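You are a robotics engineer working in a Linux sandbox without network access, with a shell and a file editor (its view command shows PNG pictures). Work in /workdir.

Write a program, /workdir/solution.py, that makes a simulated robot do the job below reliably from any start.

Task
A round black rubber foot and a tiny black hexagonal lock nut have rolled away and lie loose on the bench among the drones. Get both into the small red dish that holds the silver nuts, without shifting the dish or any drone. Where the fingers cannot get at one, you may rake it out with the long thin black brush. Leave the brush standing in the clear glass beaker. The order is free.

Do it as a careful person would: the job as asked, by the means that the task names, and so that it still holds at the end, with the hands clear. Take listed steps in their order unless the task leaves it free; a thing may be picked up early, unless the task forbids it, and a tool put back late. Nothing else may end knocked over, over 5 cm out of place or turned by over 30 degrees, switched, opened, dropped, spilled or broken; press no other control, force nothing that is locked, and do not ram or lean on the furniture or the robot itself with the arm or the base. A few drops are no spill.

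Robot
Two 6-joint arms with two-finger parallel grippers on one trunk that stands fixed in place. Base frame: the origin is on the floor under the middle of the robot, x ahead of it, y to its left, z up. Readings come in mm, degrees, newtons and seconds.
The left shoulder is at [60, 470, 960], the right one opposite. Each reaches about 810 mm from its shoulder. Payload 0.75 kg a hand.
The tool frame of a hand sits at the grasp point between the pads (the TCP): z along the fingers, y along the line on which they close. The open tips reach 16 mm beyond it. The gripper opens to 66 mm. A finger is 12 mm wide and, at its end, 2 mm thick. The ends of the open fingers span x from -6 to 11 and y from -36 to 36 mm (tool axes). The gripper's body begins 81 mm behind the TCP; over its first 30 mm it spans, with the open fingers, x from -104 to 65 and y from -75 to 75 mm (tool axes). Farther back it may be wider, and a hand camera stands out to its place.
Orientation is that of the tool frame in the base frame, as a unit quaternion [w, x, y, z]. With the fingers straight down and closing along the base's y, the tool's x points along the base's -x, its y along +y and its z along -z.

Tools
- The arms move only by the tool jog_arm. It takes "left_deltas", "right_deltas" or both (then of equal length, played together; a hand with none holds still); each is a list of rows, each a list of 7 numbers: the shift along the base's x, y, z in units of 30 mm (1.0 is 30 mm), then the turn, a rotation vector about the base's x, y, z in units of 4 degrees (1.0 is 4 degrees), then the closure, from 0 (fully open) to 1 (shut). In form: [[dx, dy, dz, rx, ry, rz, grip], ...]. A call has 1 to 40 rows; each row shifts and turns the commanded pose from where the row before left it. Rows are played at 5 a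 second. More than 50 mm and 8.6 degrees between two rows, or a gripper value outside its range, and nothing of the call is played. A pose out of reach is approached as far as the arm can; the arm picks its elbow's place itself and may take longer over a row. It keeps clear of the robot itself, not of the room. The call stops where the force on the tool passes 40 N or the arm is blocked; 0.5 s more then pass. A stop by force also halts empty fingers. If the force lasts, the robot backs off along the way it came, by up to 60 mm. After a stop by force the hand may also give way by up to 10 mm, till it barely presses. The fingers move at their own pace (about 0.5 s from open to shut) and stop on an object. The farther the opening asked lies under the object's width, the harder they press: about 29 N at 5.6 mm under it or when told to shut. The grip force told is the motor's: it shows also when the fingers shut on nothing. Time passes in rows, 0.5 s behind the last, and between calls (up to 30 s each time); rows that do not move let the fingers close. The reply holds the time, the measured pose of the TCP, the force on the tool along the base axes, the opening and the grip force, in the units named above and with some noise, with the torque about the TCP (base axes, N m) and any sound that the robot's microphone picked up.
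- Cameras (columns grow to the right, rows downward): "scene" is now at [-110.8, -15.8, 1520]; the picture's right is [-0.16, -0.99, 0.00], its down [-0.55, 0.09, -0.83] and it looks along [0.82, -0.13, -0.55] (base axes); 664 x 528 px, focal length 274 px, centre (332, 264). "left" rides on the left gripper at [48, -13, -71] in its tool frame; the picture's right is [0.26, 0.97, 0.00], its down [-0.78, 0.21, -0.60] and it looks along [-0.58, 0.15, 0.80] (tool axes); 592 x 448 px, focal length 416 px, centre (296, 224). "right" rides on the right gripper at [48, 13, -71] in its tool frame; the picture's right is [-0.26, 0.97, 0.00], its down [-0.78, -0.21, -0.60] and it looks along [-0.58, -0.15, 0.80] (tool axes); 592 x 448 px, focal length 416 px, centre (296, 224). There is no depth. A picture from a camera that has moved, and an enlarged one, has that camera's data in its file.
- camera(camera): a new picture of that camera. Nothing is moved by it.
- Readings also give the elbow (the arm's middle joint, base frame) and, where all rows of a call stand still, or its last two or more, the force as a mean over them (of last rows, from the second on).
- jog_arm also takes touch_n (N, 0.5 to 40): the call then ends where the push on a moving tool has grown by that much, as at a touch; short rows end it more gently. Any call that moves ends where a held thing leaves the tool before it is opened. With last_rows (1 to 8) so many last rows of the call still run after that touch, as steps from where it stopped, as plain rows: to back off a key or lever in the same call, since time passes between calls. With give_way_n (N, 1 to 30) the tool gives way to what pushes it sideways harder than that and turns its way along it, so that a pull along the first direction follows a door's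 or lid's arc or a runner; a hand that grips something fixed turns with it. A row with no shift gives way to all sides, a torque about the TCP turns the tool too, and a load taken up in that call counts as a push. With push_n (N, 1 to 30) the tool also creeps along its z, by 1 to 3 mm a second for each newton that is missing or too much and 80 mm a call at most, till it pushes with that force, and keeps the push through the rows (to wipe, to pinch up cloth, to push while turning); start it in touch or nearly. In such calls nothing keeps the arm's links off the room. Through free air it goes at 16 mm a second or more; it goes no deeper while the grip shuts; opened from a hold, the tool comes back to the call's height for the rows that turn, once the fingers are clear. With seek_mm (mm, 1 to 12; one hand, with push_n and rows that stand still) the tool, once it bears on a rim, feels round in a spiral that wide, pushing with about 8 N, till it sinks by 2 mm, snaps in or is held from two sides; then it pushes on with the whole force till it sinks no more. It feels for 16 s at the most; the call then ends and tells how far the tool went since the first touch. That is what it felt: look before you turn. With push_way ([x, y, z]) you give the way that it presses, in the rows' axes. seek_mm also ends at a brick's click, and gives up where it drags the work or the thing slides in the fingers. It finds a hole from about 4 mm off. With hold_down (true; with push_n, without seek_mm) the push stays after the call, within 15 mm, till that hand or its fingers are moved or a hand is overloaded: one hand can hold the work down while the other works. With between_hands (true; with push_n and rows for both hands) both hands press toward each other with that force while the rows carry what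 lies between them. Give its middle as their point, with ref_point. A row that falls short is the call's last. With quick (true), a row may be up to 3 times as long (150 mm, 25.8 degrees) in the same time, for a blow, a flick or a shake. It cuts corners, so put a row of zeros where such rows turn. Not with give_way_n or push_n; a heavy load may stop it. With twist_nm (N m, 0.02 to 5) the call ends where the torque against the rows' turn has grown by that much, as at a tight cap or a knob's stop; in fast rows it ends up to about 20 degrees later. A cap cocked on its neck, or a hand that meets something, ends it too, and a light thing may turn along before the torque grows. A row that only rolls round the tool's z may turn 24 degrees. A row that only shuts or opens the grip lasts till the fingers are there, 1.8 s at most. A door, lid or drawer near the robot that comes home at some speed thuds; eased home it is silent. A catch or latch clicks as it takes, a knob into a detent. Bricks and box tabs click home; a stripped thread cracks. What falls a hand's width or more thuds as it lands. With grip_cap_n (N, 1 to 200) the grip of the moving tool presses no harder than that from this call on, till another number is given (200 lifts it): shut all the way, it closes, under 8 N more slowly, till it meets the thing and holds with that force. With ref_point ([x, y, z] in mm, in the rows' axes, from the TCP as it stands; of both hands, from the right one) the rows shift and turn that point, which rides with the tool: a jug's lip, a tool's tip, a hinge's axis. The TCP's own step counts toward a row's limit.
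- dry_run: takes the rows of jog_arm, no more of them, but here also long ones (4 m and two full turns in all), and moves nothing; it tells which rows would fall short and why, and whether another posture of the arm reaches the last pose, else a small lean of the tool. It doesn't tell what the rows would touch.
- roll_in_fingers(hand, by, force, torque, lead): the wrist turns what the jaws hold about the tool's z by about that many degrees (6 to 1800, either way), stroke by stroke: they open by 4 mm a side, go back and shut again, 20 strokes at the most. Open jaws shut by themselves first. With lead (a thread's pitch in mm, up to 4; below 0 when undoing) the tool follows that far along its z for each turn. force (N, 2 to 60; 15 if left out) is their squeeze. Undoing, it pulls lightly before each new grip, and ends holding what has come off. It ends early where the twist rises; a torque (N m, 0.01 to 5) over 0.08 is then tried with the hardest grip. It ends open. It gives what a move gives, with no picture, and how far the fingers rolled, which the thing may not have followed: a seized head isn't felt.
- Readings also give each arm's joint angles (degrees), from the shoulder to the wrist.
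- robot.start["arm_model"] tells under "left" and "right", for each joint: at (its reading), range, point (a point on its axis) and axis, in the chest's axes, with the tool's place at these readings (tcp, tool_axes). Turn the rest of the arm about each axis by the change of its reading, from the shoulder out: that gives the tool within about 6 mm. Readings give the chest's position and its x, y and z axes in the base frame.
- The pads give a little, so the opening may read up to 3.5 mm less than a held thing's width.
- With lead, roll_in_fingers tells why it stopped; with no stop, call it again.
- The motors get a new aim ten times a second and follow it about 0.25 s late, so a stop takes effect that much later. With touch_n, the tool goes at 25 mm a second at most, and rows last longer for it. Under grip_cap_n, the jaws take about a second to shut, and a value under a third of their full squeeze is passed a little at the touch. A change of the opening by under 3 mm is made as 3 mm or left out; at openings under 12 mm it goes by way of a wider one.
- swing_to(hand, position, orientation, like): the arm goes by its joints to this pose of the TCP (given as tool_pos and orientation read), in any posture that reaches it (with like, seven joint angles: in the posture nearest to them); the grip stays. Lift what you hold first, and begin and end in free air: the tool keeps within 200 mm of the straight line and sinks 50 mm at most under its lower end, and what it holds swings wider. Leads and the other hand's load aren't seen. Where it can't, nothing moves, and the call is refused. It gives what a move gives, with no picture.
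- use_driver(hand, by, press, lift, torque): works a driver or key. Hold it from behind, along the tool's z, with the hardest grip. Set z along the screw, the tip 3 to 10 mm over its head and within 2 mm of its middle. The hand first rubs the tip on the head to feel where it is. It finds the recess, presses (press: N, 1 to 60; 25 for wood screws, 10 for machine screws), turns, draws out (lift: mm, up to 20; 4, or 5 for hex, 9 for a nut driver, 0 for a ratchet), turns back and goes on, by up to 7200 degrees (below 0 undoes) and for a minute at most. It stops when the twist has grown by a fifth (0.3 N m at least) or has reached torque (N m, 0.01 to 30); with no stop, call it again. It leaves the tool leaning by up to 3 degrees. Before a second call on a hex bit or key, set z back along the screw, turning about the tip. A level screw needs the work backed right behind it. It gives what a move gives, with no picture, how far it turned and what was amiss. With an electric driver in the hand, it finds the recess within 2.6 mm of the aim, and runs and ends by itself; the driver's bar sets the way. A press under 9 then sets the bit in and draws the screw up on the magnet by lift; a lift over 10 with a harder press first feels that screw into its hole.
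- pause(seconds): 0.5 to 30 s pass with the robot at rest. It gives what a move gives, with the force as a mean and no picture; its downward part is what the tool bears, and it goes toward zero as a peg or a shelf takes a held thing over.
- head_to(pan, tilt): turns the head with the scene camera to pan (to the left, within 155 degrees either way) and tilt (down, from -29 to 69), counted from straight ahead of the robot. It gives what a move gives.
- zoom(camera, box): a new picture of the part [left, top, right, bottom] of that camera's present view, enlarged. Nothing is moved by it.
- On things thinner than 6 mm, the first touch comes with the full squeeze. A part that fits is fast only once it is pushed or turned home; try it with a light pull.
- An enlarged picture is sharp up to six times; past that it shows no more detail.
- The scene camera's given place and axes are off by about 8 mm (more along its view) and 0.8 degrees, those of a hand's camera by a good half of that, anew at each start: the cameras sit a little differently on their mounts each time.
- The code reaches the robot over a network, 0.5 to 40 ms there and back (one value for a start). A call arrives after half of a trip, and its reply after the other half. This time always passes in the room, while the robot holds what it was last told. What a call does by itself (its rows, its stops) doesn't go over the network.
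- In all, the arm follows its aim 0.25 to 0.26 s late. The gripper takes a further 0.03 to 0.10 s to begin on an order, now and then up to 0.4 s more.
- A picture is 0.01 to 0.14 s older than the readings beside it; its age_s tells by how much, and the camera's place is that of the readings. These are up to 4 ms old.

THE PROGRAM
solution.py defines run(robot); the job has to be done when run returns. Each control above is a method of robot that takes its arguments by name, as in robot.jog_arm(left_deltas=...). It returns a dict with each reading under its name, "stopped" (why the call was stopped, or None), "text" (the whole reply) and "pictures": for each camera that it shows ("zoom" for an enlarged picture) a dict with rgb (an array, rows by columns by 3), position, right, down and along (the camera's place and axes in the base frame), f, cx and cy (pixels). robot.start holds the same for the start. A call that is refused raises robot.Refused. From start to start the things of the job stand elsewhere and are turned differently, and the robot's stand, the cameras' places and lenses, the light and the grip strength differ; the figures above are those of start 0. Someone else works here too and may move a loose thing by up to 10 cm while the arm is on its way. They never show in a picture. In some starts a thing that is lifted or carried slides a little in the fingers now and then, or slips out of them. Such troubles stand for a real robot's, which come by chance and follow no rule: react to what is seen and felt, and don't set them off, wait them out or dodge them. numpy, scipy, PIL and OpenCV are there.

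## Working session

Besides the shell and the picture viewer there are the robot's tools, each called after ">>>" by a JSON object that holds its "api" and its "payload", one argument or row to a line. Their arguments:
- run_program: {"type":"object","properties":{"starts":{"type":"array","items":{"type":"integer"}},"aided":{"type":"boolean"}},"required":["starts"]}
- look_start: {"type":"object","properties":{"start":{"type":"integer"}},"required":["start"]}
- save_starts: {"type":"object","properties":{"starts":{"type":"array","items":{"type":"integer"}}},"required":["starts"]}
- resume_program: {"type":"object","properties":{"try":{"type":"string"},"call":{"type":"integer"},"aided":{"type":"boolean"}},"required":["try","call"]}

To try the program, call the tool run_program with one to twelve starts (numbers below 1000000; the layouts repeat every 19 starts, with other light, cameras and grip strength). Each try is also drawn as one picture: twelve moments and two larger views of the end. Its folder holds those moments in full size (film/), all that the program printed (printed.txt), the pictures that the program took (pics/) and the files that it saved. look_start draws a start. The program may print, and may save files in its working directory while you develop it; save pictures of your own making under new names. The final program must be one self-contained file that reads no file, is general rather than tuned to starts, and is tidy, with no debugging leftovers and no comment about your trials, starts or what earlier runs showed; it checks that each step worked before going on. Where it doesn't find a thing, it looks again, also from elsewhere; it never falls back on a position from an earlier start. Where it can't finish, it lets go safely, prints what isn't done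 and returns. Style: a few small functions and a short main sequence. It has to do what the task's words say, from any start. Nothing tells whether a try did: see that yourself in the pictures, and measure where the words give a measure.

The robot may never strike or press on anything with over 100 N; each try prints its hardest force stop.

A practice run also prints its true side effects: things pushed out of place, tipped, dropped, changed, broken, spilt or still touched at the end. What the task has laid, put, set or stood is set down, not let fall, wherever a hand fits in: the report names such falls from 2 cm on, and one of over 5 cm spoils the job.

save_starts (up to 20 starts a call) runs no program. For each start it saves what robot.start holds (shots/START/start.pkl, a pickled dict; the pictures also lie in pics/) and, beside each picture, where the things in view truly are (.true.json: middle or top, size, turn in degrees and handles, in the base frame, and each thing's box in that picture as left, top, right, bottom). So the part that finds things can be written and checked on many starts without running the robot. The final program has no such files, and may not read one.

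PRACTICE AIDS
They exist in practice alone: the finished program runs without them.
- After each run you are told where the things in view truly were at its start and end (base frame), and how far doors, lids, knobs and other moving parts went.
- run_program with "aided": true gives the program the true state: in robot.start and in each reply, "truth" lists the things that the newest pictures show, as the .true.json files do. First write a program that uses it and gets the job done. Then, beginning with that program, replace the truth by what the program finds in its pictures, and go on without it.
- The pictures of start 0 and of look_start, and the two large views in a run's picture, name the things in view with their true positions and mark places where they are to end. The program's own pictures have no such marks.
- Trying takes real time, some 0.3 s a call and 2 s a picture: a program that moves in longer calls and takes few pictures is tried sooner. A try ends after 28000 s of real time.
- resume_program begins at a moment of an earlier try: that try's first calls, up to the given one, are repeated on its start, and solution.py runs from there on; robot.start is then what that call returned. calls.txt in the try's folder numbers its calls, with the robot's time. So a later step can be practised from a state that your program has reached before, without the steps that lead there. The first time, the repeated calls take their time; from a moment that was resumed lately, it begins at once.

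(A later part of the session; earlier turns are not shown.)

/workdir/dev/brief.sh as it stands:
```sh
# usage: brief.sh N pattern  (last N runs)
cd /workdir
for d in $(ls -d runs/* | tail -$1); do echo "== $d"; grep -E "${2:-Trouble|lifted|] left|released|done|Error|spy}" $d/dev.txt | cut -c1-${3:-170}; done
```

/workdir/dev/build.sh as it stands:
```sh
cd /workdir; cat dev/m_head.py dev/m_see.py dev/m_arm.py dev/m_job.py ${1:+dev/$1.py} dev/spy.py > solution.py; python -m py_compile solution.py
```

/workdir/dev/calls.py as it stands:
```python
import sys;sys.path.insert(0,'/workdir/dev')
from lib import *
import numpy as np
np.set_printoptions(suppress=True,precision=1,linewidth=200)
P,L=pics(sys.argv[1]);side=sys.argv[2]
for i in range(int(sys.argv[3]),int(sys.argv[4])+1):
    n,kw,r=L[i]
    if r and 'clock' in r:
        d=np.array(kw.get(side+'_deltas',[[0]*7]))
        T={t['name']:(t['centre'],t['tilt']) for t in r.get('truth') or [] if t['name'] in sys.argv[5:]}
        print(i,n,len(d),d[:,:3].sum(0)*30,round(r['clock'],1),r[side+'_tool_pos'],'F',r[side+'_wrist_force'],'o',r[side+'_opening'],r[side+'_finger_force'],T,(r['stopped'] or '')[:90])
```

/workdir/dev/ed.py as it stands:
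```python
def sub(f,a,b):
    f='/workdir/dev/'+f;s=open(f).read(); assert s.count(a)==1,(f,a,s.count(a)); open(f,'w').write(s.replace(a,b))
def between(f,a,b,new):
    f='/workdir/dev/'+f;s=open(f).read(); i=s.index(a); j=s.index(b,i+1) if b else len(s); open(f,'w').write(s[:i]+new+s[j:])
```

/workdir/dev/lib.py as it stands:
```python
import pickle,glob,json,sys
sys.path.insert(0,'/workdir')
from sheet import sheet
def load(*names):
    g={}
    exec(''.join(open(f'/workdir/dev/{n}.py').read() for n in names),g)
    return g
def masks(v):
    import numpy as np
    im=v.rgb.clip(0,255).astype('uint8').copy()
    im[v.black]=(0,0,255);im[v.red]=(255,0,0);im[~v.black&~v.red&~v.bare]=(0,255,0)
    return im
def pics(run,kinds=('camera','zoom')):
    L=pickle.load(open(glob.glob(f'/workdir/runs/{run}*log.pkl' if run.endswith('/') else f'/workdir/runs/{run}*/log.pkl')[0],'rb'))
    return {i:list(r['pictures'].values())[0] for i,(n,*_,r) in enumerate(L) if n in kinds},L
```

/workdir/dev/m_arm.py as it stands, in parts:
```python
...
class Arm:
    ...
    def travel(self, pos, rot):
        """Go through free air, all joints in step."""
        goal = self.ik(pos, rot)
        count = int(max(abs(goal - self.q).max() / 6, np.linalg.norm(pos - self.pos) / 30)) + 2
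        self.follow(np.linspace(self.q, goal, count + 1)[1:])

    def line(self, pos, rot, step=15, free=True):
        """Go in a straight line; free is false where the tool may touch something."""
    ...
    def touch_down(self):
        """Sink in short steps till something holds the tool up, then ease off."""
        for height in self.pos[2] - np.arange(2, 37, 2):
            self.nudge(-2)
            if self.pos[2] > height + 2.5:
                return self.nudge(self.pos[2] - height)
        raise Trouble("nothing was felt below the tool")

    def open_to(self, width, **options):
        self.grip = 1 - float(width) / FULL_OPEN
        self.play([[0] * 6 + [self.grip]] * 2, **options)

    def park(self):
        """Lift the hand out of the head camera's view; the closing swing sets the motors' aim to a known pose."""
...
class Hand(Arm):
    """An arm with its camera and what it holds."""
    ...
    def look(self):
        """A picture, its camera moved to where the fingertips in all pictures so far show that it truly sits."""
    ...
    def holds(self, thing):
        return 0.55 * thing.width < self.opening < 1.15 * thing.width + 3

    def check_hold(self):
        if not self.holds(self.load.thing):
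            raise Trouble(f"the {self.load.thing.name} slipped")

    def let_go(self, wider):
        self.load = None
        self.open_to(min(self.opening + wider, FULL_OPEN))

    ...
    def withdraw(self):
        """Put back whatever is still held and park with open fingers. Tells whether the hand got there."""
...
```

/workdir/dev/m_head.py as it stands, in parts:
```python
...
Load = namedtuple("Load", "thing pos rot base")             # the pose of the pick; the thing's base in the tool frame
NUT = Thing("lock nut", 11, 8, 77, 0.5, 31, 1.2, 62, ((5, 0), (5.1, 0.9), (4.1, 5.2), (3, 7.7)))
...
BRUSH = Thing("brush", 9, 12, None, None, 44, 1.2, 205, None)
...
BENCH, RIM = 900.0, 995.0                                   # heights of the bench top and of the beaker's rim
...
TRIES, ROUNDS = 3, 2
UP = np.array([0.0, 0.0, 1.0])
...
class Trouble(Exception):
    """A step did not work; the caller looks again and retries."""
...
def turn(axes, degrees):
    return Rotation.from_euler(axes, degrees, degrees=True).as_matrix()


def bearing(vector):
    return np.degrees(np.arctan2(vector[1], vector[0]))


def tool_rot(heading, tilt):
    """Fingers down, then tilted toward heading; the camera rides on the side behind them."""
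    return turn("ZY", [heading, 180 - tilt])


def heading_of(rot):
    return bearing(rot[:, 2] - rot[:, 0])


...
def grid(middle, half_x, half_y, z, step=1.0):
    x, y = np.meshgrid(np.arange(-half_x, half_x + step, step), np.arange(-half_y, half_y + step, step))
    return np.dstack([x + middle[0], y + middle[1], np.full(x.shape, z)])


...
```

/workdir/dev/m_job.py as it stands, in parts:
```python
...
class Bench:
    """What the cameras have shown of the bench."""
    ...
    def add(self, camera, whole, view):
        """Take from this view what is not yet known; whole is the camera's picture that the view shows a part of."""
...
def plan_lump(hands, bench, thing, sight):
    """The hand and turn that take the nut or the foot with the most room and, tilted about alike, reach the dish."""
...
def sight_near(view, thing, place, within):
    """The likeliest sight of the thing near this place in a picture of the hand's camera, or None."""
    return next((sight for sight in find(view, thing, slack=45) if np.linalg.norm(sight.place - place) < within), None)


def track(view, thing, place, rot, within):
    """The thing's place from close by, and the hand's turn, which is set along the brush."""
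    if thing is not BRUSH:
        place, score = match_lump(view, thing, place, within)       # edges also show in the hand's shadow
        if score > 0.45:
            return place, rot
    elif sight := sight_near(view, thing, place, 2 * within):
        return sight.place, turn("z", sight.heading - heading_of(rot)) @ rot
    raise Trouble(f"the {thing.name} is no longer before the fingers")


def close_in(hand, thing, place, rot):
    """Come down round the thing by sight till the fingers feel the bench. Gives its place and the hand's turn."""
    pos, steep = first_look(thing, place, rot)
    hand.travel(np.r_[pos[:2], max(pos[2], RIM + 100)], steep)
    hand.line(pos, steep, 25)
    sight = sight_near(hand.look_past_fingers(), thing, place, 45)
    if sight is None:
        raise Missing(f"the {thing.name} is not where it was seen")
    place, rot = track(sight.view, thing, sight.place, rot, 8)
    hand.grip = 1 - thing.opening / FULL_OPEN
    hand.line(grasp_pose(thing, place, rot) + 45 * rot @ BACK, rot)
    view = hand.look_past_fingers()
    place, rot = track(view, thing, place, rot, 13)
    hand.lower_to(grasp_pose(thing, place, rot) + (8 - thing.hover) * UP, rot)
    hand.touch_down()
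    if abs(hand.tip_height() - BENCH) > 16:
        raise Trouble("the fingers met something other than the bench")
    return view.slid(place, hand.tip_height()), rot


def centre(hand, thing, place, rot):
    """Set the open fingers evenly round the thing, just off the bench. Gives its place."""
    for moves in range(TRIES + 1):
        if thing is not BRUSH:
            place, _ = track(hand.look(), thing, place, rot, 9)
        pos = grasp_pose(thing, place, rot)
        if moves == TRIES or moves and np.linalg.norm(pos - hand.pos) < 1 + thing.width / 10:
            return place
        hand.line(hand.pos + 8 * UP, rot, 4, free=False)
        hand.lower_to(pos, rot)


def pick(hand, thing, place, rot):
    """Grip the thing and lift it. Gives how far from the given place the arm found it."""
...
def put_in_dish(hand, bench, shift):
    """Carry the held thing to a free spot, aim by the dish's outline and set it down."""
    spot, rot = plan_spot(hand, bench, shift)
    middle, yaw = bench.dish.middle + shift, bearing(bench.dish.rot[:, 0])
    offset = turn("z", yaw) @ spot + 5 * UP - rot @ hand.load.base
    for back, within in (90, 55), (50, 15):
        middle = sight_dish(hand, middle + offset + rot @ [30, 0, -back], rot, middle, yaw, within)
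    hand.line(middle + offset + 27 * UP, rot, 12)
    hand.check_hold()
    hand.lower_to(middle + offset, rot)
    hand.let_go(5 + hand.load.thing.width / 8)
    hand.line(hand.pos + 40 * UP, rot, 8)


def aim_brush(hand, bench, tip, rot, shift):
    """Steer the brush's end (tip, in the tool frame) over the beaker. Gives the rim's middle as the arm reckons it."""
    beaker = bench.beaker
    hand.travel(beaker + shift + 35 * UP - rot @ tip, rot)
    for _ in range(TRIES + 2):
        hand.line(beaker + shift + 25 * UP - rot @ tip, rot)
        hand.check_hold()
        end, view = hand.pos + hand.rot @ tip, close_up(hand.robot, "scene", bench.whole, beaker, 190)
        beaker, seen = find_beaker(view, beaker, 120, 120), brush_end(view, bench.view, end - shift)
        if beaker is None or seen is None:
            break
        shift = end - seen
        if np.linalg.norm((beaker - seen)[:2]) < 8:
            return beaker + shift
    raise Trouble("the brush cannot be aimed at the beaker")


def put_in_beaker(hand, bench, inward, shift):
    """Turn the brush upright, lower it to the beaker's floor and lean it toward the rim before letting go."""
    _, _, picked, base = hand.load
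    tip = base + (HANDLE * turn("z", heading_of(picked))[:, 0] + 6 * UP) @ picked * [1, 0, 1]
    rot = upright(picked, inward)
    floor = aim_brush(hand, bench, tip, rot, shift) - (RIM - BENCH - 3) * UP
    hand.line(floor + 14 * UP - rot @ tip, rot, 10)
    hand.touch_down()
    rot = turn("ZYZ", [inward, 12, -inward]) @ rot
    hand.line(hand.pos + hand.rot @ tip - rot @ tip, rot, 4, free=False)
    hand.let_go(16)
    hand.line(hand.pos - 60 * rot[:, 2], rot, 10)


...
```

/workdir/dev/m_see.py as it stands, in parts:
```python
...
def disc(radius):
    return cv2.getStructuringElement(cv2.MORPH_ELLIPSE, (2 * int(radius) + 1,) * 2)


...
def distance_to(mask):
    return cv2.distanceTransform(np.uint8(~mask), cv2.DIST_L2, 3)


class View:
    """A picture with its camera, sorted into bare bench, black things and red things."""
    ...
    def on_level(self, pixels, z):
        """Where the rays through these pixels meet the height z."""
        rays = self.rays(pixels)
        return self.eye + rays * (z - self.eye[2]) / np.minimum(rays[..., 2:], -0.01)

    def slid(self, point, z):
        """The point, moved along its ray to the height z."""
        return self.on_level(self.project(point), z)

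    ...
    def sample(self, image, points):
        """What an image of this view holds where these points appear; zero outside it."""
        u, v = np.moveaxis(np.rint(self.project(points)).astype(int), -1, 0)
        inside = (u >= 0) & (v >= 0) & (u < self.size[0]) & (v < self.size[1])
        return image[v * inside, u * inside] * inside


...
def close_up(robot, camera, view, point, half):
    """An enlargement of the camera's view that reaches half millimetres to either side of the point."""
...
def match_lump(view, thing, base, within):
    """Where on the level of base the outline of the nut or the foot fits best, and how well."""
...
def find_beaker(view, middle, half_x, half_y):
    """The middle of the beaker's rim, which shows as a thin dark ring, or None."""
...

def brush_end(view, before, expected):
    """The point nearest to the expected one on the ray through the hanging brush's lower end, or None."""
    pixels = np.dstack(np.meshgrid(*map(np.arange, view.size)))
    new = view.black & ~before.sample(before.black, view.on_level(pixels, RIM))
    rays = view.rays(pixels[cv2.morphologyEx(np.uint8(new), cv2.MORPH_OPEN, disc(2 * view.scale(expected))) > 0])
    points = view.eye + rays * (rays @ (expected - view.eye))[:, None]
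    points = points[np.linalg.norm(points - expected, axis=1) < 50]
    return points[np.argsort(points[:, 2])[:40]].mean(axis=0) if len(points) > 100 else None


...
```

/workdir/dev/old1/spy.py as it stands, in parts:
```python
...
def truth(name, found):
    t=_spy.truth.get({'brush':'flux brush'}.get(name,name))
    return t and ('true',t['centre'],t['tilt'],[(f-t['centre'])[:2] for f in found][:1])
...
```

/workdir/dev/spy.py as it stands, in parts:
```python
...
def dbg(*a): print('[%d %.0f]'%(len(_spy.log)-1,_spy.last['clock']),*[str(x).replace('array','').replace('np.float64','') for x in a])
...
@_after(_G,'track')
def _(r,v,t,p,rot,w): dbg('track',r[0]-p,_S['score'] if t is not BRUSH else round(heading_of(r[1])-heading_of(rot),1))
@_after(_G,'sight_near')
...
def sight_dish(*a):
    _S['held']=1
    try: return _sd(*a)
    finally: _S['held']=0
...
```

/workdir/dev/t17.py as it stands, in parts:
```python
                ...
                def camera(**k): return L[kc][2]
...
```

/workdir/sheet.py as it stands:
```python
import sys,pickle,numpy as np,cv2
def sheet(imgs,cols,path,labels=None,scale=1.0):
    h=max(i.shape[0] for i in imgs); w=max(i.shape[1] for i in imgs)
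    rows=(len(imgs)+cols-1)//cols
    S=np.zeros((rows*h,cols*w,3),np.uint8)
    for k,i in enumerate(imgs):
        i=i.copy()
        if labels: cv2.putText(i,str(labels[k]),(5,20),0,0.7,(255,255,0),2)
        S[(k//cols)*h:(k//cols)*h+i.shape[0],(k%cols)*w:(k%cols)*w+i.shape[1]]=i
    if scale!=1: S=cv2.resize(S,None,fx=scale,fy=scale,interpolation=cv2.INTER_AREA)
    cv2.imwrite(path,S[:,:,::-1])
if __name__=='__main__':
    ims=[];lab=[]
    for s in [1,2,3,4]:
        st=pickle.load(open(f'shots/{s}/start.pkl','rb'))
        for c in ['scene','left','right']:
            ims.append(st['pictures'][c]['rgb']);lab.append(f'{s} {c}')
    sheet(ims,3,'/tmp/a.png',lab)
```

```bash
cd /workdir/dev; cat > e.py <<'E'
from ed import *
between('m_job.py','def track(','def close_in(','''def track(view, thing, place, rot):
    """The thing's place from close by, and the hand's turn, which is set along the brush."""
    sight = sight_near(view, thing, place, 30)
    if thing is not BRUSH:                                  # its edges also show where it merges with a shadow
        place, score = match_lump(view, thing, sight.place if sight else place, 4 + 0.6 * thing.width)
        if score > 0.45:
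            return place, rot
    elif sight:
        return sight.place, turn("z", sight.heading - heading_of(rot)) @ rot
    raise Trouble(f"the {thing.name} is no longer before the fingers")


''')
sub('m_job.py','track(sight.view, thing, sight.place, rot, 8)','track(sight.view, thing, sight.place, rot)')
sub('m_job.py','track(view, thing, place, rot, 13)','track(view, thing, place, rot)')
sub('m_job.py','track(hand.look(), thing, place, rot, 9)','track(hand.look(), thing, place, rot)')
sub('spy.py','def _(r,v,t,p,rot,w)','def _(r,v,t,p,rot)')
sub('m_job.py','''    for back, within in (90, 55), (50, 15):
        middle = sight_dish(hand, middle + offset + rot @ [30, 0, -back], rot, middle, yaw, within)
    hand.line(middle + offset + 27 * UP, rot, 12)
''','''    for height, within in (75, 55), (42, 15):
        back = 30 * rot[:, 0] + (height - 30 * rot[2, 0]) / rot[2, 2] * rot[:, 2]
        middle = sight_dish(hand, middle + offset + back, rot, middle, yaw, within)
    hand.line(middle + offset + 36 * UP, rot, 12)
''')
sub('m_see.py','new = view.black & ~before.sample(before.black, view.on_level(pixels, RIM))','new = view.black & (view.rgb[..., 1] < 0.6 * before.sample(before.rgb[..., 1], view.on_level(pixels, RIM)))')
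sub('m_see.py','def brush_end(','''def clear_sight(view, point):
    """The least shift of the point toward the camera, on its level, after which nothing black lies behind it."""
    scale = view.scale(point)
    room = distance_to(cv2.morphologyEx(np.uint8(view.black), cv2.MORPH_OPEN, disc(2 * scale)) > 0) / scale
    shifts = np.arange(0, 101, 10)[:, None] * turn("z", bearing(view.eye - point))[:, 0]
    return shifts[np.minimum(view.sample(room, point + shifts), 25).argmax()]


def brush_end(''')
between('m_job.py','def aim_brush(','def put_in_beaker(','''def aim_brush(hand, bench, tip, rot, shift):
    """Steer the brush's end (tip, in the tool frame) by the head camera. Gives the rim's middle as the arm reckons."""
    beaker, offset = bench.beaker, 25 * UP + clear_sight(bench.view, bench.beaker + 25 * UP)
    hand.travel(beaker + offset + shift + 10 * UP - rot @ tip, rot)
    for _ in range(TRIES + 1):
        hand.line(beaker + offset + shift - rot @ tip, rot)
        hand.check_hold()
        end, view = hand.pos + hand.rot @ tip, close_up(hand.robot, "scene", bench.whole, beaker, 190)
        beaker, seen = find_beaker(view, beaker, 120, 120), brush_end(view, bench.view, end - shift)
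        if beaker is None or seen is None:
            break
        shift = end - seen
        if np.linalg.norm((beaker + offset - seen)[:2]) < 8:
            return beaker + shift
    raise Trouble("the brush cannot be aimed at the beaker")


''')
sub('m_job.py','''    floor = aim_brush(hand, bench, tip, rot, shift) - (RIM - BENCH - 3) * UP
    hand.line(floor + 14 * UP - rot @ tip, rot, 10)
''','''    mouth = aim_brush(hand, bench, tip, rot, shift)
    for up in 25, BENCH + 17 - RIM:
        hand.line(mouth + up * UP - rot @ tip, rot, 10)
''')
E
python e.py; sh build.sh; cd ..; cat > dev/t20.py <<'E'
from lib import *
G=load('m_head','m_see','m_arm','m_job');globals().update(G)
def mk(d): v=View.__new__(View);v.__dict__=d;return v
seen=set()
for r,k,v,b,e,t in pickle.load(open('/tmp/ends.pkl','rb')):
    if r in seen: continue
    seen.add(r);b=mk(b);bk=find_beaker(b,[500,150],230,400);s=clear_sight(b,bk+25*UP)
    print(r[4:],bk[:2].round(),round(np.linalg.norm(s)),end=' | ')
E
python dev/t20.py
cat > dev/exp.py <<'E'
# ---- experiment: nut grips
_gp=grasp_pose;_D=[1.5]
def grasp_pose(thing,place,rot):
    return _gp(thing,place,rot)+_D[0]*turn('z',heading_of(rot))[:,0]
def _nut():
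    t=_spy.truth['lock nut'];return np.array(t['centre']),t['tilt'],t['yaw']
def _run(robot):
    rng=np.random.default_rng(int(abs(robot.start['left_tool_pos'][0]*100+robot.start['right_tool_pos'][1]*10)))
    hands = [Hand(robot, side) for side in ("left", "right")]
    for hand in hands: hand.park()
    bench=Bench(robot);s=bench.sights[NUT][0];hand,rot=plan_lump(hands,bench,NUT,s)
    pick(hand,NUT,s.place,rot)
    T=_spy.truth;obs=[(np.array(T[n]['centre'][:2]),r) for n,r in (('rubber foot',15),('nut dish',65),('lab beaker',60))]+[(np.array(T['flux brush']['centre'][:2])+[0,y],8) for y in (-80,-40,0,40)]
    home=s.place;obs+=[(home[:2]+[31,38],25),(home[:2]+[170,72],60)]
    cand=grid(home+[45,165,0],35,75,BENCH,5).reshape(-1,3)
    spot=max(cand,key=lambda c:min(np.linalg.norm(c[:2]-o)-r for o,r in obs));dbg('EXP spot',spot,min(np.linalg.norm(spot[:2]-o)-r for o,r in obs))
    out=bearing(spot-hand.shoulder)-15
    for trial in range(16):
        try:
            if hand.load and hand.holds(NUT):
                tilt=np.degrees(np.arccos(-hand.load.rot[2,2]));r=tool_rot(out+rng.uniform(-20,20),tilt);p=spot-r@hand.load.base
                hand.line(p+62*UP,r,25)
                if abs(_nut()[1])>45: hand.line(p+25*UP,r)
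                else: hand.line(p+10*UP,r);hand.touch_down()
            hand.let_go(14);hand.line(hand.pos+60*UP,hand.rot,25);hand.look()
            c,t0,y0=_nut()
            _D[0]=float(rng.choice([-3,-1.5,0,1.5,3,4.5,6,7.5]));tilt=int(rng.choice([20,30]));h=out+rng.uniform(-20,20)
            hand.grip=0.0
            found,rot=close_in(hand,NUT,np.r_[c[:2],BENCH],tool_rot(h,tilt));found=centre(hand,NUT,found,rot)
            c,t0,y0=_nut();err=(hand.pos-_gp(NUT,found,rot))@turn('z',h)
            hand.open_to(0,grip_cap_n=6);hand.open_to(0,grip_cap_n=200);c1,t1,y1=_nut()
            msg=f'EXP tilt {tilt} d {_D[0]} real {err[0]:.1f} side {err[1]:.1f} up {err[2]:.1f} t0 {t0} hex {(y0-h)%60:.0f} closed {hand.opening} t1 {t1} moved {((c1-c)@turn("z",h)).round().tolist()}'
            if hand.holds(NUT):
                hand.load = Load(NUT, hand.pos, hand.rot, (found - hand.pos) @ hand.rot * [1, 0, 1])
                try:
                    hand.line(hand.pos+62*UP,rot);hand.check_hold();p=hand.pos
                    hand.line(p+[0,0,60],rot,25);hand.line(p,rot,25);hand.check_hold();hand.look();msg+=f' held {hand.opening} t2 {_nut()[1]}'
                except Trouble: msg+=' SLIP'
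            else: msg+=' MISS'
            print(msg)
        except Trouble as e: print('EXP trouble',e)
    hand.withdraw()
E
cat dev/m_head.py dev/m_see.py dev/m_arm.py dev/m_job.py dev/spy.py dev/exp.py > solution.py; python -c "import solution"
```

```text
start12 [430. 165.] 0 | start3 [437. 410.] 0 | start6 [501. 208.] 0 | start13 [529. 413.] 0 | start14 [428. 298.] 0 | start15 [547. 170.] 30 | start16 [434. 139.] 0 | start17 [404. 313.] 0 | start18 [418. 295.] 0 | start19 [595. 110.] 0 | start20 [617. 232.] 100 | start21 [440. 276.] 0 | start22 [448. 393.] 0 | start23 [551. 233.] 60 | start24 [615. 250.] 40 | start25 [523. 223.] 0 | start26 [603. 274.] 0 | start16 [434. 139.] 0 | start22 [448. 393.] 0 | start24 [615. 250.] 40 | start27 [499. 134.] 0 | start28 [581. 263.] 50 | start29 [551. 249.] 30 | start30 [608. 227.] 50 | start31 [447. 183.] 0 | 
```

>>> {"api": "run_program", "payload": {
  "starts": [24,30],
  "aided": true
}}

```text
start 24: the program ran to its end; ended at 41 s after 35 calls; force stops 1, the hardest at 40 N; side effects: none; picture: runs/025_start24/film.png
truly, at the start (base frame, mm): rubber foot middle [383.0, -51.0, 911.0], turned -35.0 degrees; nut dish middle [494.0, 27.0, 911.0], turned -55.0 degrees; flux brush middle [397.0, 152.0, 906.0], turned -90.0 degrees; lab beaker middle [604.0, 274.0, 947.0], turned 91.0 degrees; cargo drone tracking ball middle [412.0, -509.0, 1109.0], turned 178.0 degrees; cargo drone tracking ball middle [411.0, -493.0, 1076.0], turned 178.0 degrees; screw-on propeller middle [373.0, -425.0, 1000.0], turned -90.0 degrees; cargo drone motor middle [379.0, -436.0, 987.0], turned to -0.0 degrees (shut 0.0, open 360.0); long-range drone motor middle [412.0, -418.0, 920.0], turned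 to 0.0 degrees (shut 0.0, open 360.0); cargo drone middle [489.0, -578.0, 1000.0], turned 178.0 degrees; screw-on propeller middle [360.0, -720.0, 1000.0], turned -90.0 degrees; cargo drone motor middle [370.0, -713.0, 987.0], turned to -0.0 degrees (shut 0.0, open 360.0); screw-on propeller middle [585.0, -432.0, 1000.0], turned -90.0 degrees; cargo drone motor middle [591.0, -443.0, 987.0], turned to -0.0 degrees (shut 0.0, open 360.0); spare nut middle [464.0, 41.0, 906.0], turned -36.0 degrees; cargo drone tracking ball middle [617.0, -536.0, 1000.0], turned 178.0 degrees
truly, at the end (base frame, mm): rubber foot middle [383.0, -51.0, 911.0], turned -35.0 degrees; nut dish middle [494.0, 27.0, 911.0], turned -55.0 degrees; lock nut middle [408.0, -215.0, 904.0], turned -74.0 degrees; flux brush middle [397.0, 152.0, 906.0], turned -90.0 degrees; lab beaker middle [604.0, 274.0, 947.0], turned 91.0 degrees; long-range drone motor middle [441.0, -175.0, 920.0], turned to 0.0 degrees (shut 0.0, open 360.0); long-range drone middle [535.0, -305.0, 945.0], turned -94.0 degrees; propeller middle [582.0, -141.0, 904.0], turned 157.0 degrees; long-range drone motor middle [412.0, -418.0, 920.0], turned to 0.0 degrees (shut 0.0, open 360.0); long-range drone motor middle [640.0, -186.0, 920.0], turned to 0.0 degrees (shut 0.0, open 360.0); cargo drone motor middle [379.0, -436.0, 987.0], turned to -0.0 degrees (shut 0.0, open 360.0); spare nut middle [496.0, 3.0, 906.0], turned -48.0 degrees; screw-on propeller middle [373.0, -425.0, 1000.0], turned -90.0 degrees; spare nut middle [478.0, 18.0, 906.0], turned -31.0 degrees; spare nut middle [519.0, 15.0, 906.0], turned -19.0 degrees; spare nut middle [464.0, 41.0, 906.0], turned -36.0 degrees
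truly, parts that move: cargo drone motor turns from 0 (shut) to 360 (open) degrees: -0 at the start, -0 to -0 on the way, -0 at the end; long-range drone motor turns from 0 (shut) to 360 (open) degrees: 0 at the start, 0 to 0 on the way, 0 at the end; cargo drone motor turns from 0 (shut) to 360 (open) degrees: -0 at the start, -0 to -0 on the way, -0 at the end; cargo drone motor turns from 0 (shut) to 360 (open) degrees: -0 at the start, -0 to -0 on the way, -0 at the end; long-range drone motor turns from 0 (shut) to 360 (open) degrees: 0 at the start, 0 to 0 on the way, 0 at the end; cargo drone motor turns from 0 (shut) to 360 (open) degrees: -0 at the start, -0 to -0 on the way, -0 at the end; long-range drone motor turns from 0 (shut) to 360 (open) degrees: 0 at the start, 0 to 0 on the way, 0 at the end; long-range drone motor turns from 0 (shut) to 360 (open) degrees: 0 at the start, 0 to 0 on the way, 0 at the end

start 30: the program ran to its end; ended at 43 s after 35 calls; force stops 0; side effects: none; picture: runs/025_start30/film.png
truly, at the start (base frame, mm): rubber foot middle [487.0, -222.0, 911.0], turned 115.0 degrees; nut dish middle [558.0, -79.0, 911.0], turned 19.0 degrees; lock nut middle [460.0, -313.0, 904.0], turned -70.0 degrees; flux brush middle [447.0, 52.0, 906.0], turned -90.0 degrees; lab beaker middle [614.0, 229.0, 947.0], turned -164.0 degrees; propeller nut middle [491.0, -275.0, 938.0], turned -90.0 degrees; long-range drone motor middle [491.0, -275.0, 920.0], turned to 0.0 degrees (shut 0.0, open 360.0); spare nut middle [537.0, -104.0, 906.0], turned 38.0 degrees; spare nut middle [532.0, -72.0, 906.0], turned 35.0 degrees; spare nut middle [553.0, -63.0, 906.0], turned 68.0 degrees; spare nut middle [562.0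, -97.0, 906.0], turned 43.0 degrees; spare nut middle [576.0, -58.0, 906.0], turned 55.0 degrees; spare nut middle [582.0, -84.0, 906.0], turned 26.0 degrees
truly, at the end (base frame, mm): rubber foot middle [487.0, -222.0, 911.0], turned 115.0 degrees; nut dish middle [558.0, -79.0, 911.0], turned 19.0 degrees; lock nut middle [454.0, -332.0, 904.0], turned 27.0 degrees; flux brush middle [447.0, 52.0, 906.0], turned -90.0 degrees; lab beaker middle [614.0, 229.0, 947.0], turned -164.0 degrees; propeller nut middle [491.0, -275.0, 938.0], turned -90.0 degrees; long-range drone motor middle [491.0, -275.0, 920.0], turned to 0.0 degrees (shut 0.0, open 360.0); long-range drone middle [584.0, -405.0, 945.0], turned -94.0 degrees; propeller middle [631.0, -241.0, 904.0], turned 157.0 degrees; long-range drone motor middle [461.0, -518.0, 920.0], turned to 0.0 degrees (shut 0.0, open 360.0); cargo drone motor middle [429.0, -536.0, 987.0], turned to -0.0 degrees (shut 0.0, open 360.0); screw-on propeller middle [423.0, -525.0, 1000.0], turned -90.0 degrees; spare nut middle [537.0, -104.0, 906.0], turned 38.0 degrees; long-range drone motor middle [690.0, -286.0, 920.0], turned to 0.0 degrees (shut 0.0, open 360.0); spare nut middle [562.0, -97.0, 906.0], turned 43.0 degrees; spare nut middle [532.0, -72.0, 906.0], turned 35.0 degrees
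truly, parts that move: long-range drone motor turns from 0 (shut) to 360 (open) degrees: 0 at the start, 0 to 0 on the way, 0 at the end; cargo drone motor turns from 0 (shut) to 360 (open) degrees: -0 at the start, -0 to -0 on the way, -0 at the end; long-range drone motor turns from 0 (shut) to 360 (open) degrees: 0 at the start, 0 to 0 on the way, 0 at the end; long-range drone motor turns from 0 (shut) to 360 (open) degrees: 0 at the start, 0 to 0 on the way, 0 at the end; long-range drone motor turns from 0 (shut) to 360 (open) degrees: 0 at the start, 0 to 0 on the way, 0 at the end
```

```bash
cd /workdir; sh dev/brief.sh 2 "EXP|Error|Traceback|Trouble" 170
```

```text
== runs/025_start24
Traceback (most recent call last):
<run_path>.Trouble: stopped in row 1 (right hand): the force on the tool passed its limit at 40 N (the readings are from after the stop); the commanded pose is now the me
== runs/025_start30
Traceback (most recent call last):
<run_path>.Trouble: stopped in row 4 (right hand): the held thing left the tool; the commanded pose is now the measured one
```

```bash
cd /workdir; for s in 24 30; do grep -E "^\[" runs/025_start$s/dev.txt | tail -n +3| cut -c1-150; python dev/calls.py 025_start$s/ right 21 35 'lock nut'; done; python - <<'E'
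import sys;sys.path.insert(0,'/workdir/dev')
from lib import *
ims=[];lab=[]
for s in 24,30:
    P,L=pics(f'025_start{s}/');ks=[k for k in P if k>14];ims+=[P[k]['rgb'] for k in ks];lab+=[f'{s} {k}' for k in ks]
sheet(ims,4,'/tmp/a.png',lab,0.8)
E
```

```text
[10 8] plan lock nut 22.0 right tilt 20 swing -70 elbow 102
[13 13] mount [ 44.4  15.3 -69.5]
[13 13] locate lock nut [ 4.  31.9  0. ] ('true', [410.0, -213.0, 904.0], 0, ([ 9.9, -0. , -4. ]))
[13 13] track [-0.1 -0.1  0. ] 77
[15 16] mount [ 44.4  15.8 -69.5]
[15 16] track [-4.1  1.3  0. ] 87
[25 27] touch 902.1 [4.8, 6.1, 10.1] 
[26 27] mount [ 44.4  15.8 -69.5]
[26 27] track [-1.2 -1.3 -2.1] 74
[33 34] mount [ 44.4  15.8 -69.5]
[33 34] track [ 0.1 -0.1  0. ] 71
[33 34] centred 900.0 [ 0.1 -1.4 -1.3]
21 jog_arm 2 [ 0.  0. -2.] 23.4 [414.1, -211.0, 922.0] F [2.9, 2.8, 7.6] o 31.0 0.0 {'lock nut': ([410.0, -213.0, 904.0], 0)} 
22 jog_arm 2 [ 0.  0. -2.] 24.3 [414.2, -211.0, 920.1] F [2.3, 1.9, 6.5] o 31.0 0.2 {'lock nut': ([410.0, -213.0, 904.0], 0)} 
23 jog_arm 2 [ 0.  0. -2.] 25.2 [414.3, -211.1, 919.7] F [2.7, 3.8, 10.8] o 31.2 0.1 {'lock nut': ([410.0, -213.0, 904.0], 0)} 
24 jog_arm 2 [ 0.  0. -2.] 26.1 [414.4, -211.0, 919.6] F [1.9, 4.0, 13.7] o 31.4 0.8 {'lock nut': ([410.0, -213.0, 904.0], 0)} 
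25 jog_arm 2 [0.  0.  3.7] 27.1 [414.4, -211.0, 919.6] F [4.8, 6.1, 10.1] o 31.2 0.4 {'lock nut': ([410.0, -213.0, 904.0], 0)} 
27 jog_arm 4 [ 2.   2.4 28. ] 29.1 [413.9, -213.6, 927.3] F [-1.4, -3.1, -8.5] o 31.0 0.1 {'lock nut': ([410.0, -213.0, 904.0], 0)} 
28 jog_arm 2 [-3.1  1.4  3. ] 30.0 [412.6, -213.1, 929.5] F [2.1, 0.3, -8.0] o 31.0 0.2 {'lock nut': ([410.0, -213.0, 904.0], 0)} 
29 jog_arm 2 [1.  2.2 0.6] 30.9 [412.7, -212.3, 930.9] F [-1.1, -1.6, -7.7] o 31.0 0.0 {'lock nut': ([410.0, -213.0, 904.0], 0)} 
30 jog_arm 4 [ -3.   -3.3 -26.4] 32.2 [413.2, -210.9, 924.6] F [2.2, 2.8, 6.9] o 31.0 0.1 {'lock nut': ([410.0, -213.0, 904.0], 0)} 
31 jog_arm 2 [ 0.  0. -6.] 33.1 [413.3, -210.4, 920.0] F [4.1, 3.2, 10.1] o 31.2 0.5 {'lock nut': ([410.0, -213.0, 904.0], 0)} 
32 jog_arm 2 [ 0.   0.  -1.4] 34.1 [413.4, -210.2, 919.9] F [6.1, 6.8, 15.4] o 31.4 1.3 {'lock nut': ([410.0, -213.0, 904.0], 0)} 
34 jog_arm 2 [0. 0. 0.] 40.5 [411.4, -212.5, 919.8] F [-1.0, 2.4, 16.2] o 24.7 3.8 {'lock nut': ([410.0, -213.0, 904.0], 0)} 
35 jog_arm 2 [0. 0. 0.] 41.2 [410.9, -212.7, 920.0] F [2.0, -0.2, -0.2] o 16.8 1.7 {'lock nut': ([408.0, -215.0, 904.0], 1)} stopped in row 1 (right hand): the force on the tool passed its limit at 40 N (the reading
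[10 9] plan lock nut 20.4 right tilt 15 swing -70 elbow 100
[13 15] mount [ 50.4  15.6 -79.8]
[13 15] locate lock nut [11.2 -6.3  0. ] ('true', [460.0, -313.0, 904.0], 0, ([ 1.9, -4.5, -4. ]))
[13 15] track [-0.1 -0.1  0. ] 72
[15 18] mount [ 49.3  15.1 -77. ]
[15 18] track [-1.6  1.7  0. ] 83
[25 28] touch 900.8 [-3.4, -0.2, 6.6] 
[26 28] mount [ 49.3  15.1 -77. ]
[26 28] track [ 0.5  0.3 -0.8] 73
[32 34] mount [ 49.3  15.1 -77. ]
[32 34] track [-0.1 -0.3  0. ] 72
[32 34] centred 900.0 [ 0.9 -1.1  0.2]
21 jog_arm 2 [ 0.  0. -2.] 24.8 [459.8, -316.5, 919.9] F [3.0, 2.5, 5.6] o 30.9 0.0 {'lock nut': ([460.0, -313.0, 904.0], 0)} 
22 jog_arm 2 [ 0.  0. -2.] 25.7 [460.1, -316.3, 918.2] F [3.1, 2.5, 9.9] o 31.2 0.1 {'lock nut': ([460.0, -313.0, 904.0], 0)} 
23 jog_arm 2 [ 0.  0. -2.] 26.6 [460.3, -316.3, 918.1] F [2.2, 1.1, 11.6] o 31.2 1.0 {'lock nut': ([460.0, -313.0, 904.0], 0)} 
24 jog_arm 2 [ 0.  0. -2.] 27.5 [460.4, -316.2, 918.1] F [5.2, 5.0, 17.9] o 31.5 1.8 {'lock nut': ([460.0, -313.0, 904.0], 0)} 
25 jog_arm 2 [0.  0.  4.5] 28.4 [460.2, -316.2, 918.1] F [-3.4, -0.2, 6.6] o 31.2 0.7 {'lock nut': ([460.0, -313.0, 904.0], 0)} 
27 jog_arm 4 [ 2.7  1.9 26.7] 30.3 [459.7, -316.3, 925.6] F [-0.2, 0.3, -8.0] o 30.9 0.0 {'lock nut': ([460.0, -313.0, 904.0], 0)} 
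28 jog_arm 2 [-0.3  2.1  4.6] 31.2 [461.1, -316.0, 930.8] F [0.8, -0.6, -8.6] o 30.9 0.0 {'lock nut': ([460.0, -313.0, 904.0], 0)} 
29 jog_arm 4 [ -3.2  -1.1 -26.4] 32.5 [459.9, -314.7, 923.8] F [3.1, 0.5, 6.0] o 30.9 0.1 {'lock nut': ([460.0, -313.0, 904.0], 0)} 
30 jog_arm 2 [ 0.   0.  -5.3] 33.4 [460.2, -314.3, 919.3] F [2.8, 0.2, 5.2] o 30.9 0.0 {'lock nut': ([460.0, -313.0, 904.0], 0)} 
31 jog_arm 2 [ 0.   0.  -0.8] 34.3 [460.6, -314.2, 918.3] F [1.5, 0.7, 7.1] o 30.9 0.0 {'lock nut': ([460.0, -313.0, 904.0], 0)} 
33 jog_arm 2 [0. 0. 0.] 40.7 [460.2, -314.7, 918.1] F [5.0, 3.0, 11.0] o 9.0 8.1 {'lock nut': ([459.0, -312.0, 904.0], 3)} 
34 jog_arm 2 [0. 0. 0.] 41.6 [460.4, -314.7, 918.0] F [0.0, 0.2, 6.0] o 8.4 29.8 {'lock nut': ([460.0, -312.0, 904.0], 3)} 
35 jog_arm 6 [ 0.4  1.4 81.8] 43.4 [458.5, -313.7, 962.4] F [-3.4, -2.1, -1.0] o 0.0 0.0 {'lock nut': ([454.0, -332.0, 904.0], 98)} stopped in row 4 (right hand): the held thing left the tool; the commanded pose is now the
```

View /tmp/a.png

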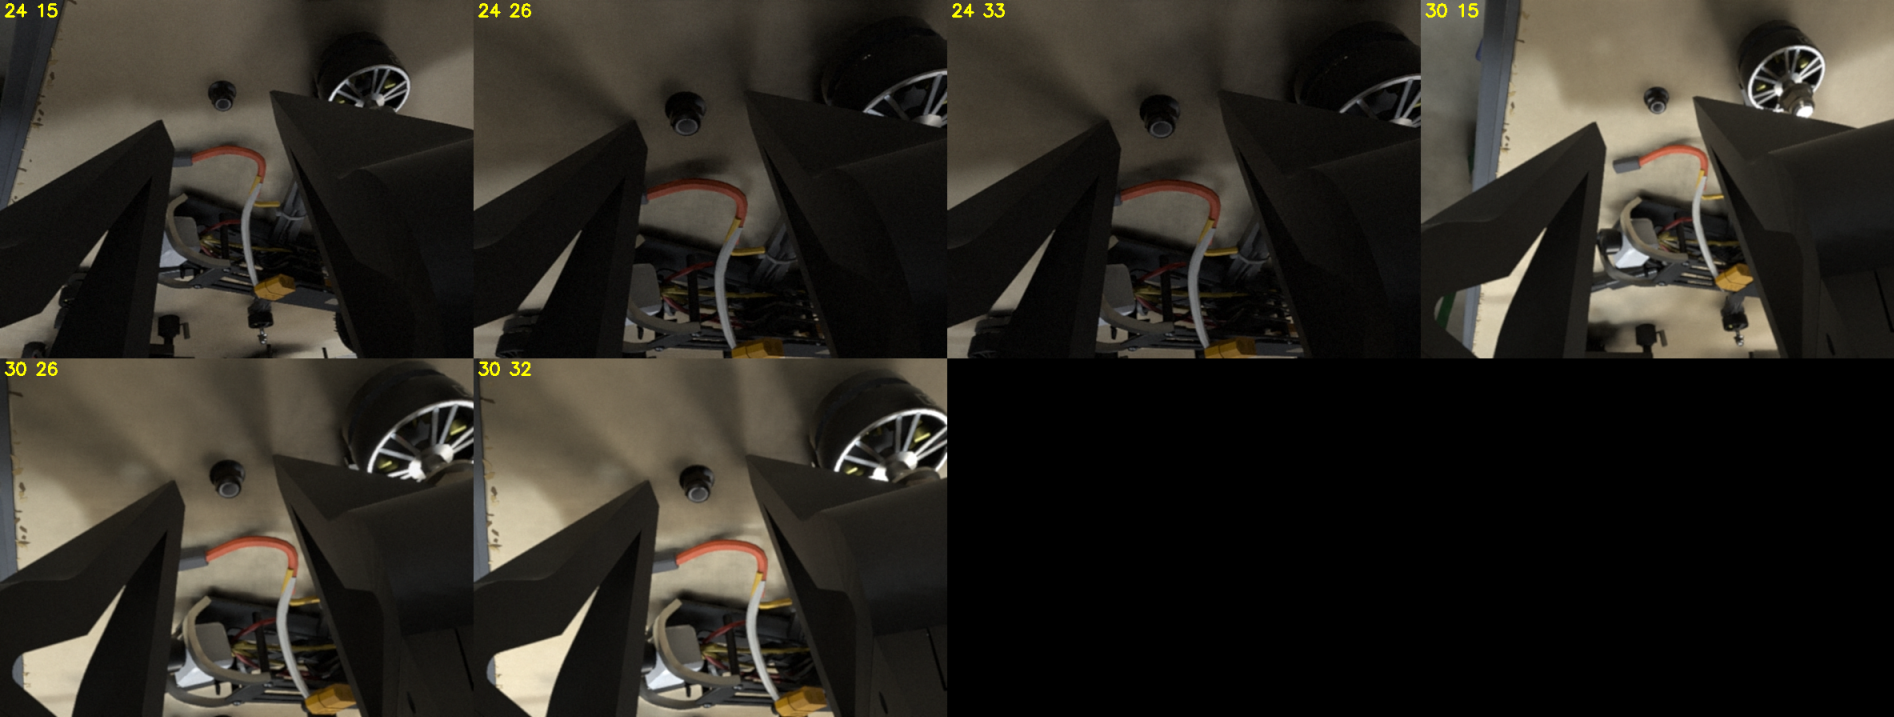

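```bash
cd /workdir/dev; cat > e.py <<'E'
from ed import *
sub('m_job.py','''        place, score = match_lump(view, thing, sight.place if sight else place, 4 + 0.6 * thing.width)
''','''        start = view.slid(sight.place, place[2]) if sight else place
        place, score = match_lump(view, thing, start, 4 + 0.6 * thing.width)
''')
sub('exp.py','''    pick(hand,NUT,s.place,rot)
''','''    p=s.place
    for _ in range(3):
        try: pick(hand,NUT,p,rot);break
        except Trouble as e: print('EXP first',e,_nut());hand.withdraw();p=np.r_[_nut()[0][:2],BENCH]
    else: return
''')
E
python e.py; cd ..; cat dev/m_head.py dev/m_see.py dev/m_arm.py dev/m_job.py dev/spy.py dev/exp.py > solution.py; python -c "import solution"
```

```text
(no output)
```

>>> {"api": "run_program", "payload": {
  "starts": [24,31],
  "aided": true
}}

```text
start 24: the program ran to its end; ended at 720 s after 620 calls; force stops 0; side effects: none; picture: runs/026_start24/film.png
truly, at the start (base frame, mm): rubber foot middle [383.0, -51.0, 911.0], turned -35.0 degrees; nut dish middle [494.0, 27.0, 911.0], turned -55.0 degrees; flux brush middle [397.0, 152.0, 906.0], turned -90.0 degrees; lab beaker middle [604.0, 274.0, 947.0], turned 91.0 degrees; cargo drone tracking ball middle [412.0, -509.0, 1109.0], turned 178.0 degrees; cargo drone tracking ball middle [411.0, -493.0, 1076.0], turned 178.0 degrees; screw-on propeller middle [373.0, -425.0, 1000.0], turned -90.0 degrees; cargo drone motor middle [379.0, -436.0, 987.0], turned to -0.0 degrees (shut 0.0, open 360.0); long-range drone motor middle [412.0, -418.0, 920.0], turned to 0.0 degrees (shut 0.0, open 360.0); cargo drone middle [489.0, -578.0, 1000.0], turned 178.0 degrees; screw-on propeller middle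 [360.0, -720.0, 1000.0], turned -90.0 degrees; cargo drone motor middle [370.0, -713.0, 987.0], turned to -0.0 degrees (shut 0.0, open 360.0); screw-on propeller middle [585.0, -432.0, 1000.0], turned -90.0 degrees; cargo drone motor middle [591.0, -443.0, 987.0], turned to -0.0 degrees (shut 0.0, open 360.0); spare nut middle [464.0, 41.0, 906.0], turned -36.0 degrees; cargo drone tracking ball middle [617.0, -536.0, 1000.0], turned 178.0 degrees
truly, at the end (base frame, mm): rubber foot middle [383.0, -51.0, 911.0], turned -35.0 degrees; nut dish middle [494.0, 27.0, 911.0], turned -55.0 degrees; flux brush middle [397.0, 152.0, 906.0], turned -90.0 degrees; lab beaker middle [604.0, 274.0, 947.0], turned 91.0 degrees; cargo drone tracking ball middle [412.0, -509.0, 1109.0], turned 178.0 degrees; cargo drone tracking ball middle [411.0, -493.0, 1076.0], turned 178.0 degrees; screw-on propeller middle [373.0, -425.0, 1000.0], turned -90.0 degrees; cargo drone motor middle [379.0, -436.0, 987.0], turned to -0.0 degrees (shut 0.0, open 360.0); propeller nut middle [412.0, -418.0, 938.0], turned -90.0 degrees; long-range drone motor middle [412.0, -418.0, 920.0], turned to 0.0 degrees (shut 0.0, open 360.0); cargo drone middle [489.0, -578.0, 1000.0], turned 178.0 degrees; screw-on propeller middle [360.0, -720.0, 1000.0], turned -90.0 degrees; cargo drone motor middle [370.0, -713.0, 987.0], turned to -0.0 degrees (shut 0.0, open 360.0); screw-on propeller middle [585.0, -432.0, 1000.0], turned -90.0 degrees; cargo drone motor middle [591.0, -443.0, 987.0], turned to -0.0 degrees (shut 0.0, open 360.0); long-range drone middle [535.0, -305.0, 945.0], turned -94.0 degrees
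truly, parts that move: cargo drone motor turns from 0 (shut) to 360 (open) degrees: -0 at the start, -0 to -0 on the way, -0 at the end; long-range drone motor turns from 0 (shut) to 360 (open) degrees: 0 at the start, 0 to 0 on the way, 0 at the end; cargo drone motor turns from 0 (shut) to 360 (open) degrees: -0 at the start, -0 to -0 on the way, -0 at the end; cargo drone motor turns from 0 (shut) to 360 (open) degrees: -0 at the start, -0 to -0 on the way, -0 at the end; long-range drone motor turns from 0 (shut) to 360 (open) degrees: 0 at the start, 0 to 0 on the way, 0 at the end; cargo drone motor turns from 0 (shut) to 360 (open) degrees: -0 at the start, -0 to -0 on the way, -0 at the end; long-range drone motor turns from 0 (shut) to 360 (open) degrees: 0 at the start, 0 to 0 on the way, 0 at the end; long-range drone motor turns from 0 (shut) to 360 (open) degrees: 0 at the start, 0 to 0 on the way, 0 at the end

start 31: the program ran to its end; ended at 668 s after 575 calls; force stops 0; side effects: none; picture: runs/026_start31/film.png
truly, at the start (base frame, mm): rubber foot middle [335.0, -207.0, 911.0], turned 144.0 degrees; nut dish middle [444.0, -12.0, 911.0], turned -164.0 degrees; lock nut middle [360.0, -313.0, 904.0], turned -70.0 degrees; flux brush middle [347.0, 52.0, 906.0], turned -90.0 degrees; lab beaker middle [442.0, 178.0, 947.0], turned -59.0 degrees; propeller nut middle [391.0, -275.0, 938.0], turned -90.0 degrees; long-range drone motor middle [391.0, -275.0, 920.0], turned to 0.0 degrees (shut 0.0, open 360.0); calibration key middle [605.0, 563.0, 945.0], slid to -0.0 (shut 0.0, open 2.0); propeller middle [531.0, -241.0, 904.0], turned 157.0 degrees; pitch stick middle [653.0, 571.0, 969.0], turned to 0.0 degrees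 (shut 0.0, open 24.0); scout drone motor middle [695.0, 359.0, 1059.0], turned to -0.0 degrees (shut 0.0, open 360.0); long-range drone middle [484.0, -405.0, 945.0], turned -94.0 degrees; propeller nut middle [590.0, -286.0, 938.0], turned -90.0 degrees; roll gimbal middle [653.0, 571.0, 936.0], turned to -0.0 degrees (shut 0.0, open 24.0); throttle stick middle [640.0, 659.0, 966.0], turned to -24.0 degrees (shut -24.0, open 24.0); long-range drone motor middle [590.0, -286.0, 920.0], turned to 0.0 degrees (shut 0.0, open 360.0)
truly, at the end (base frame, mm): rubber foot middle [335.0, -207.0, 911.0], turned 144.0 degrees; nut dish middle [444.0, -12.0, 911.0], turned -164.0 degrees; flux brush middle [347.0, 52.0, 906.0], turned -90.0 degrees; lab beaker middle [442.0, 178.0, 947.0], turned -59.0 degrees; cargo drone tracking ball middle [361.0, -609.0, 1109.0], turned 178.0 degrees; cargo drone tracking ball middle [361.0, -593.0, 1076.0], turned 178.0 degrees; screw-on propeller middle [323.0, -525.0, 1000.0], turned -90.0 degrees; cargo drone motor middle [329.0, -536.0, 987.0], turned to -0.0 degrees (shut 0.0, open 360.0); propeller nut middle [361.0, -518.0, 938.0], turned -90.0 degrees; long-range drone motor middle [361.0, -518.0, 920.0], turned to 0.0 degrees (shut 0.0, open 360.0); propeller nut middle [391.0, -275.0, 938.0], turned -90.0 degrees; long-range drone motor middle [391.0, -275.0, 920.0], turned to 0.0 degrees (shut 0.0, open 360.0); screw-on propeller middle [535.0, -532.0, 1000.0], turned -90.0 degrees; long-range drone middle [484.0, -405.0, 945.0], turned -94.0 degrees; cargo drone motor middle [541.0, -543.0, 987.0], turned to -0.0 degrees (shut 0.0, open 360.0); cargo drone middle [439.0, -678.0, 1000.0], turned 178.0 degrees
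truly, parts that move: long-range drone motor turns from 0 (shut) to 360 (open) degrees: 0 at the start, 0 to 0 on the way, 0 at the end; calibration key slides from 0 (shut) to 2 (open) mm: -0 at the start, -0 to -0 on the way, -0 at the end; pitch stick turns from 0 (shut) to 24 (open) degrees: 0 at the start, 0 to 0 on the way, 0 at the end; scout drone motor turns from 0 (shut) to 360 (open) degrees: -0 at the start, -0 to -0 on the way, -0 at the end; roll gimbal turns from 0 (shut) to 24 (open) degrees: -0 at the start, -0 to -0 on the way, -0 at the end; throttle stick turns from -24 (shut) to 24 (open) degrees: -24 at the start, -24 to -24 on the way, -24 at the end; long-range drone motor turns from 0 (shut) to 360 (open) degrees: 0 at the start, 0 to 0 on the way, 0 at the end; cargo drone motor turns from 0 (shut) to 360 (open) degrees: -0 at the start, -0 to -0 on the way, -0 at the end
```

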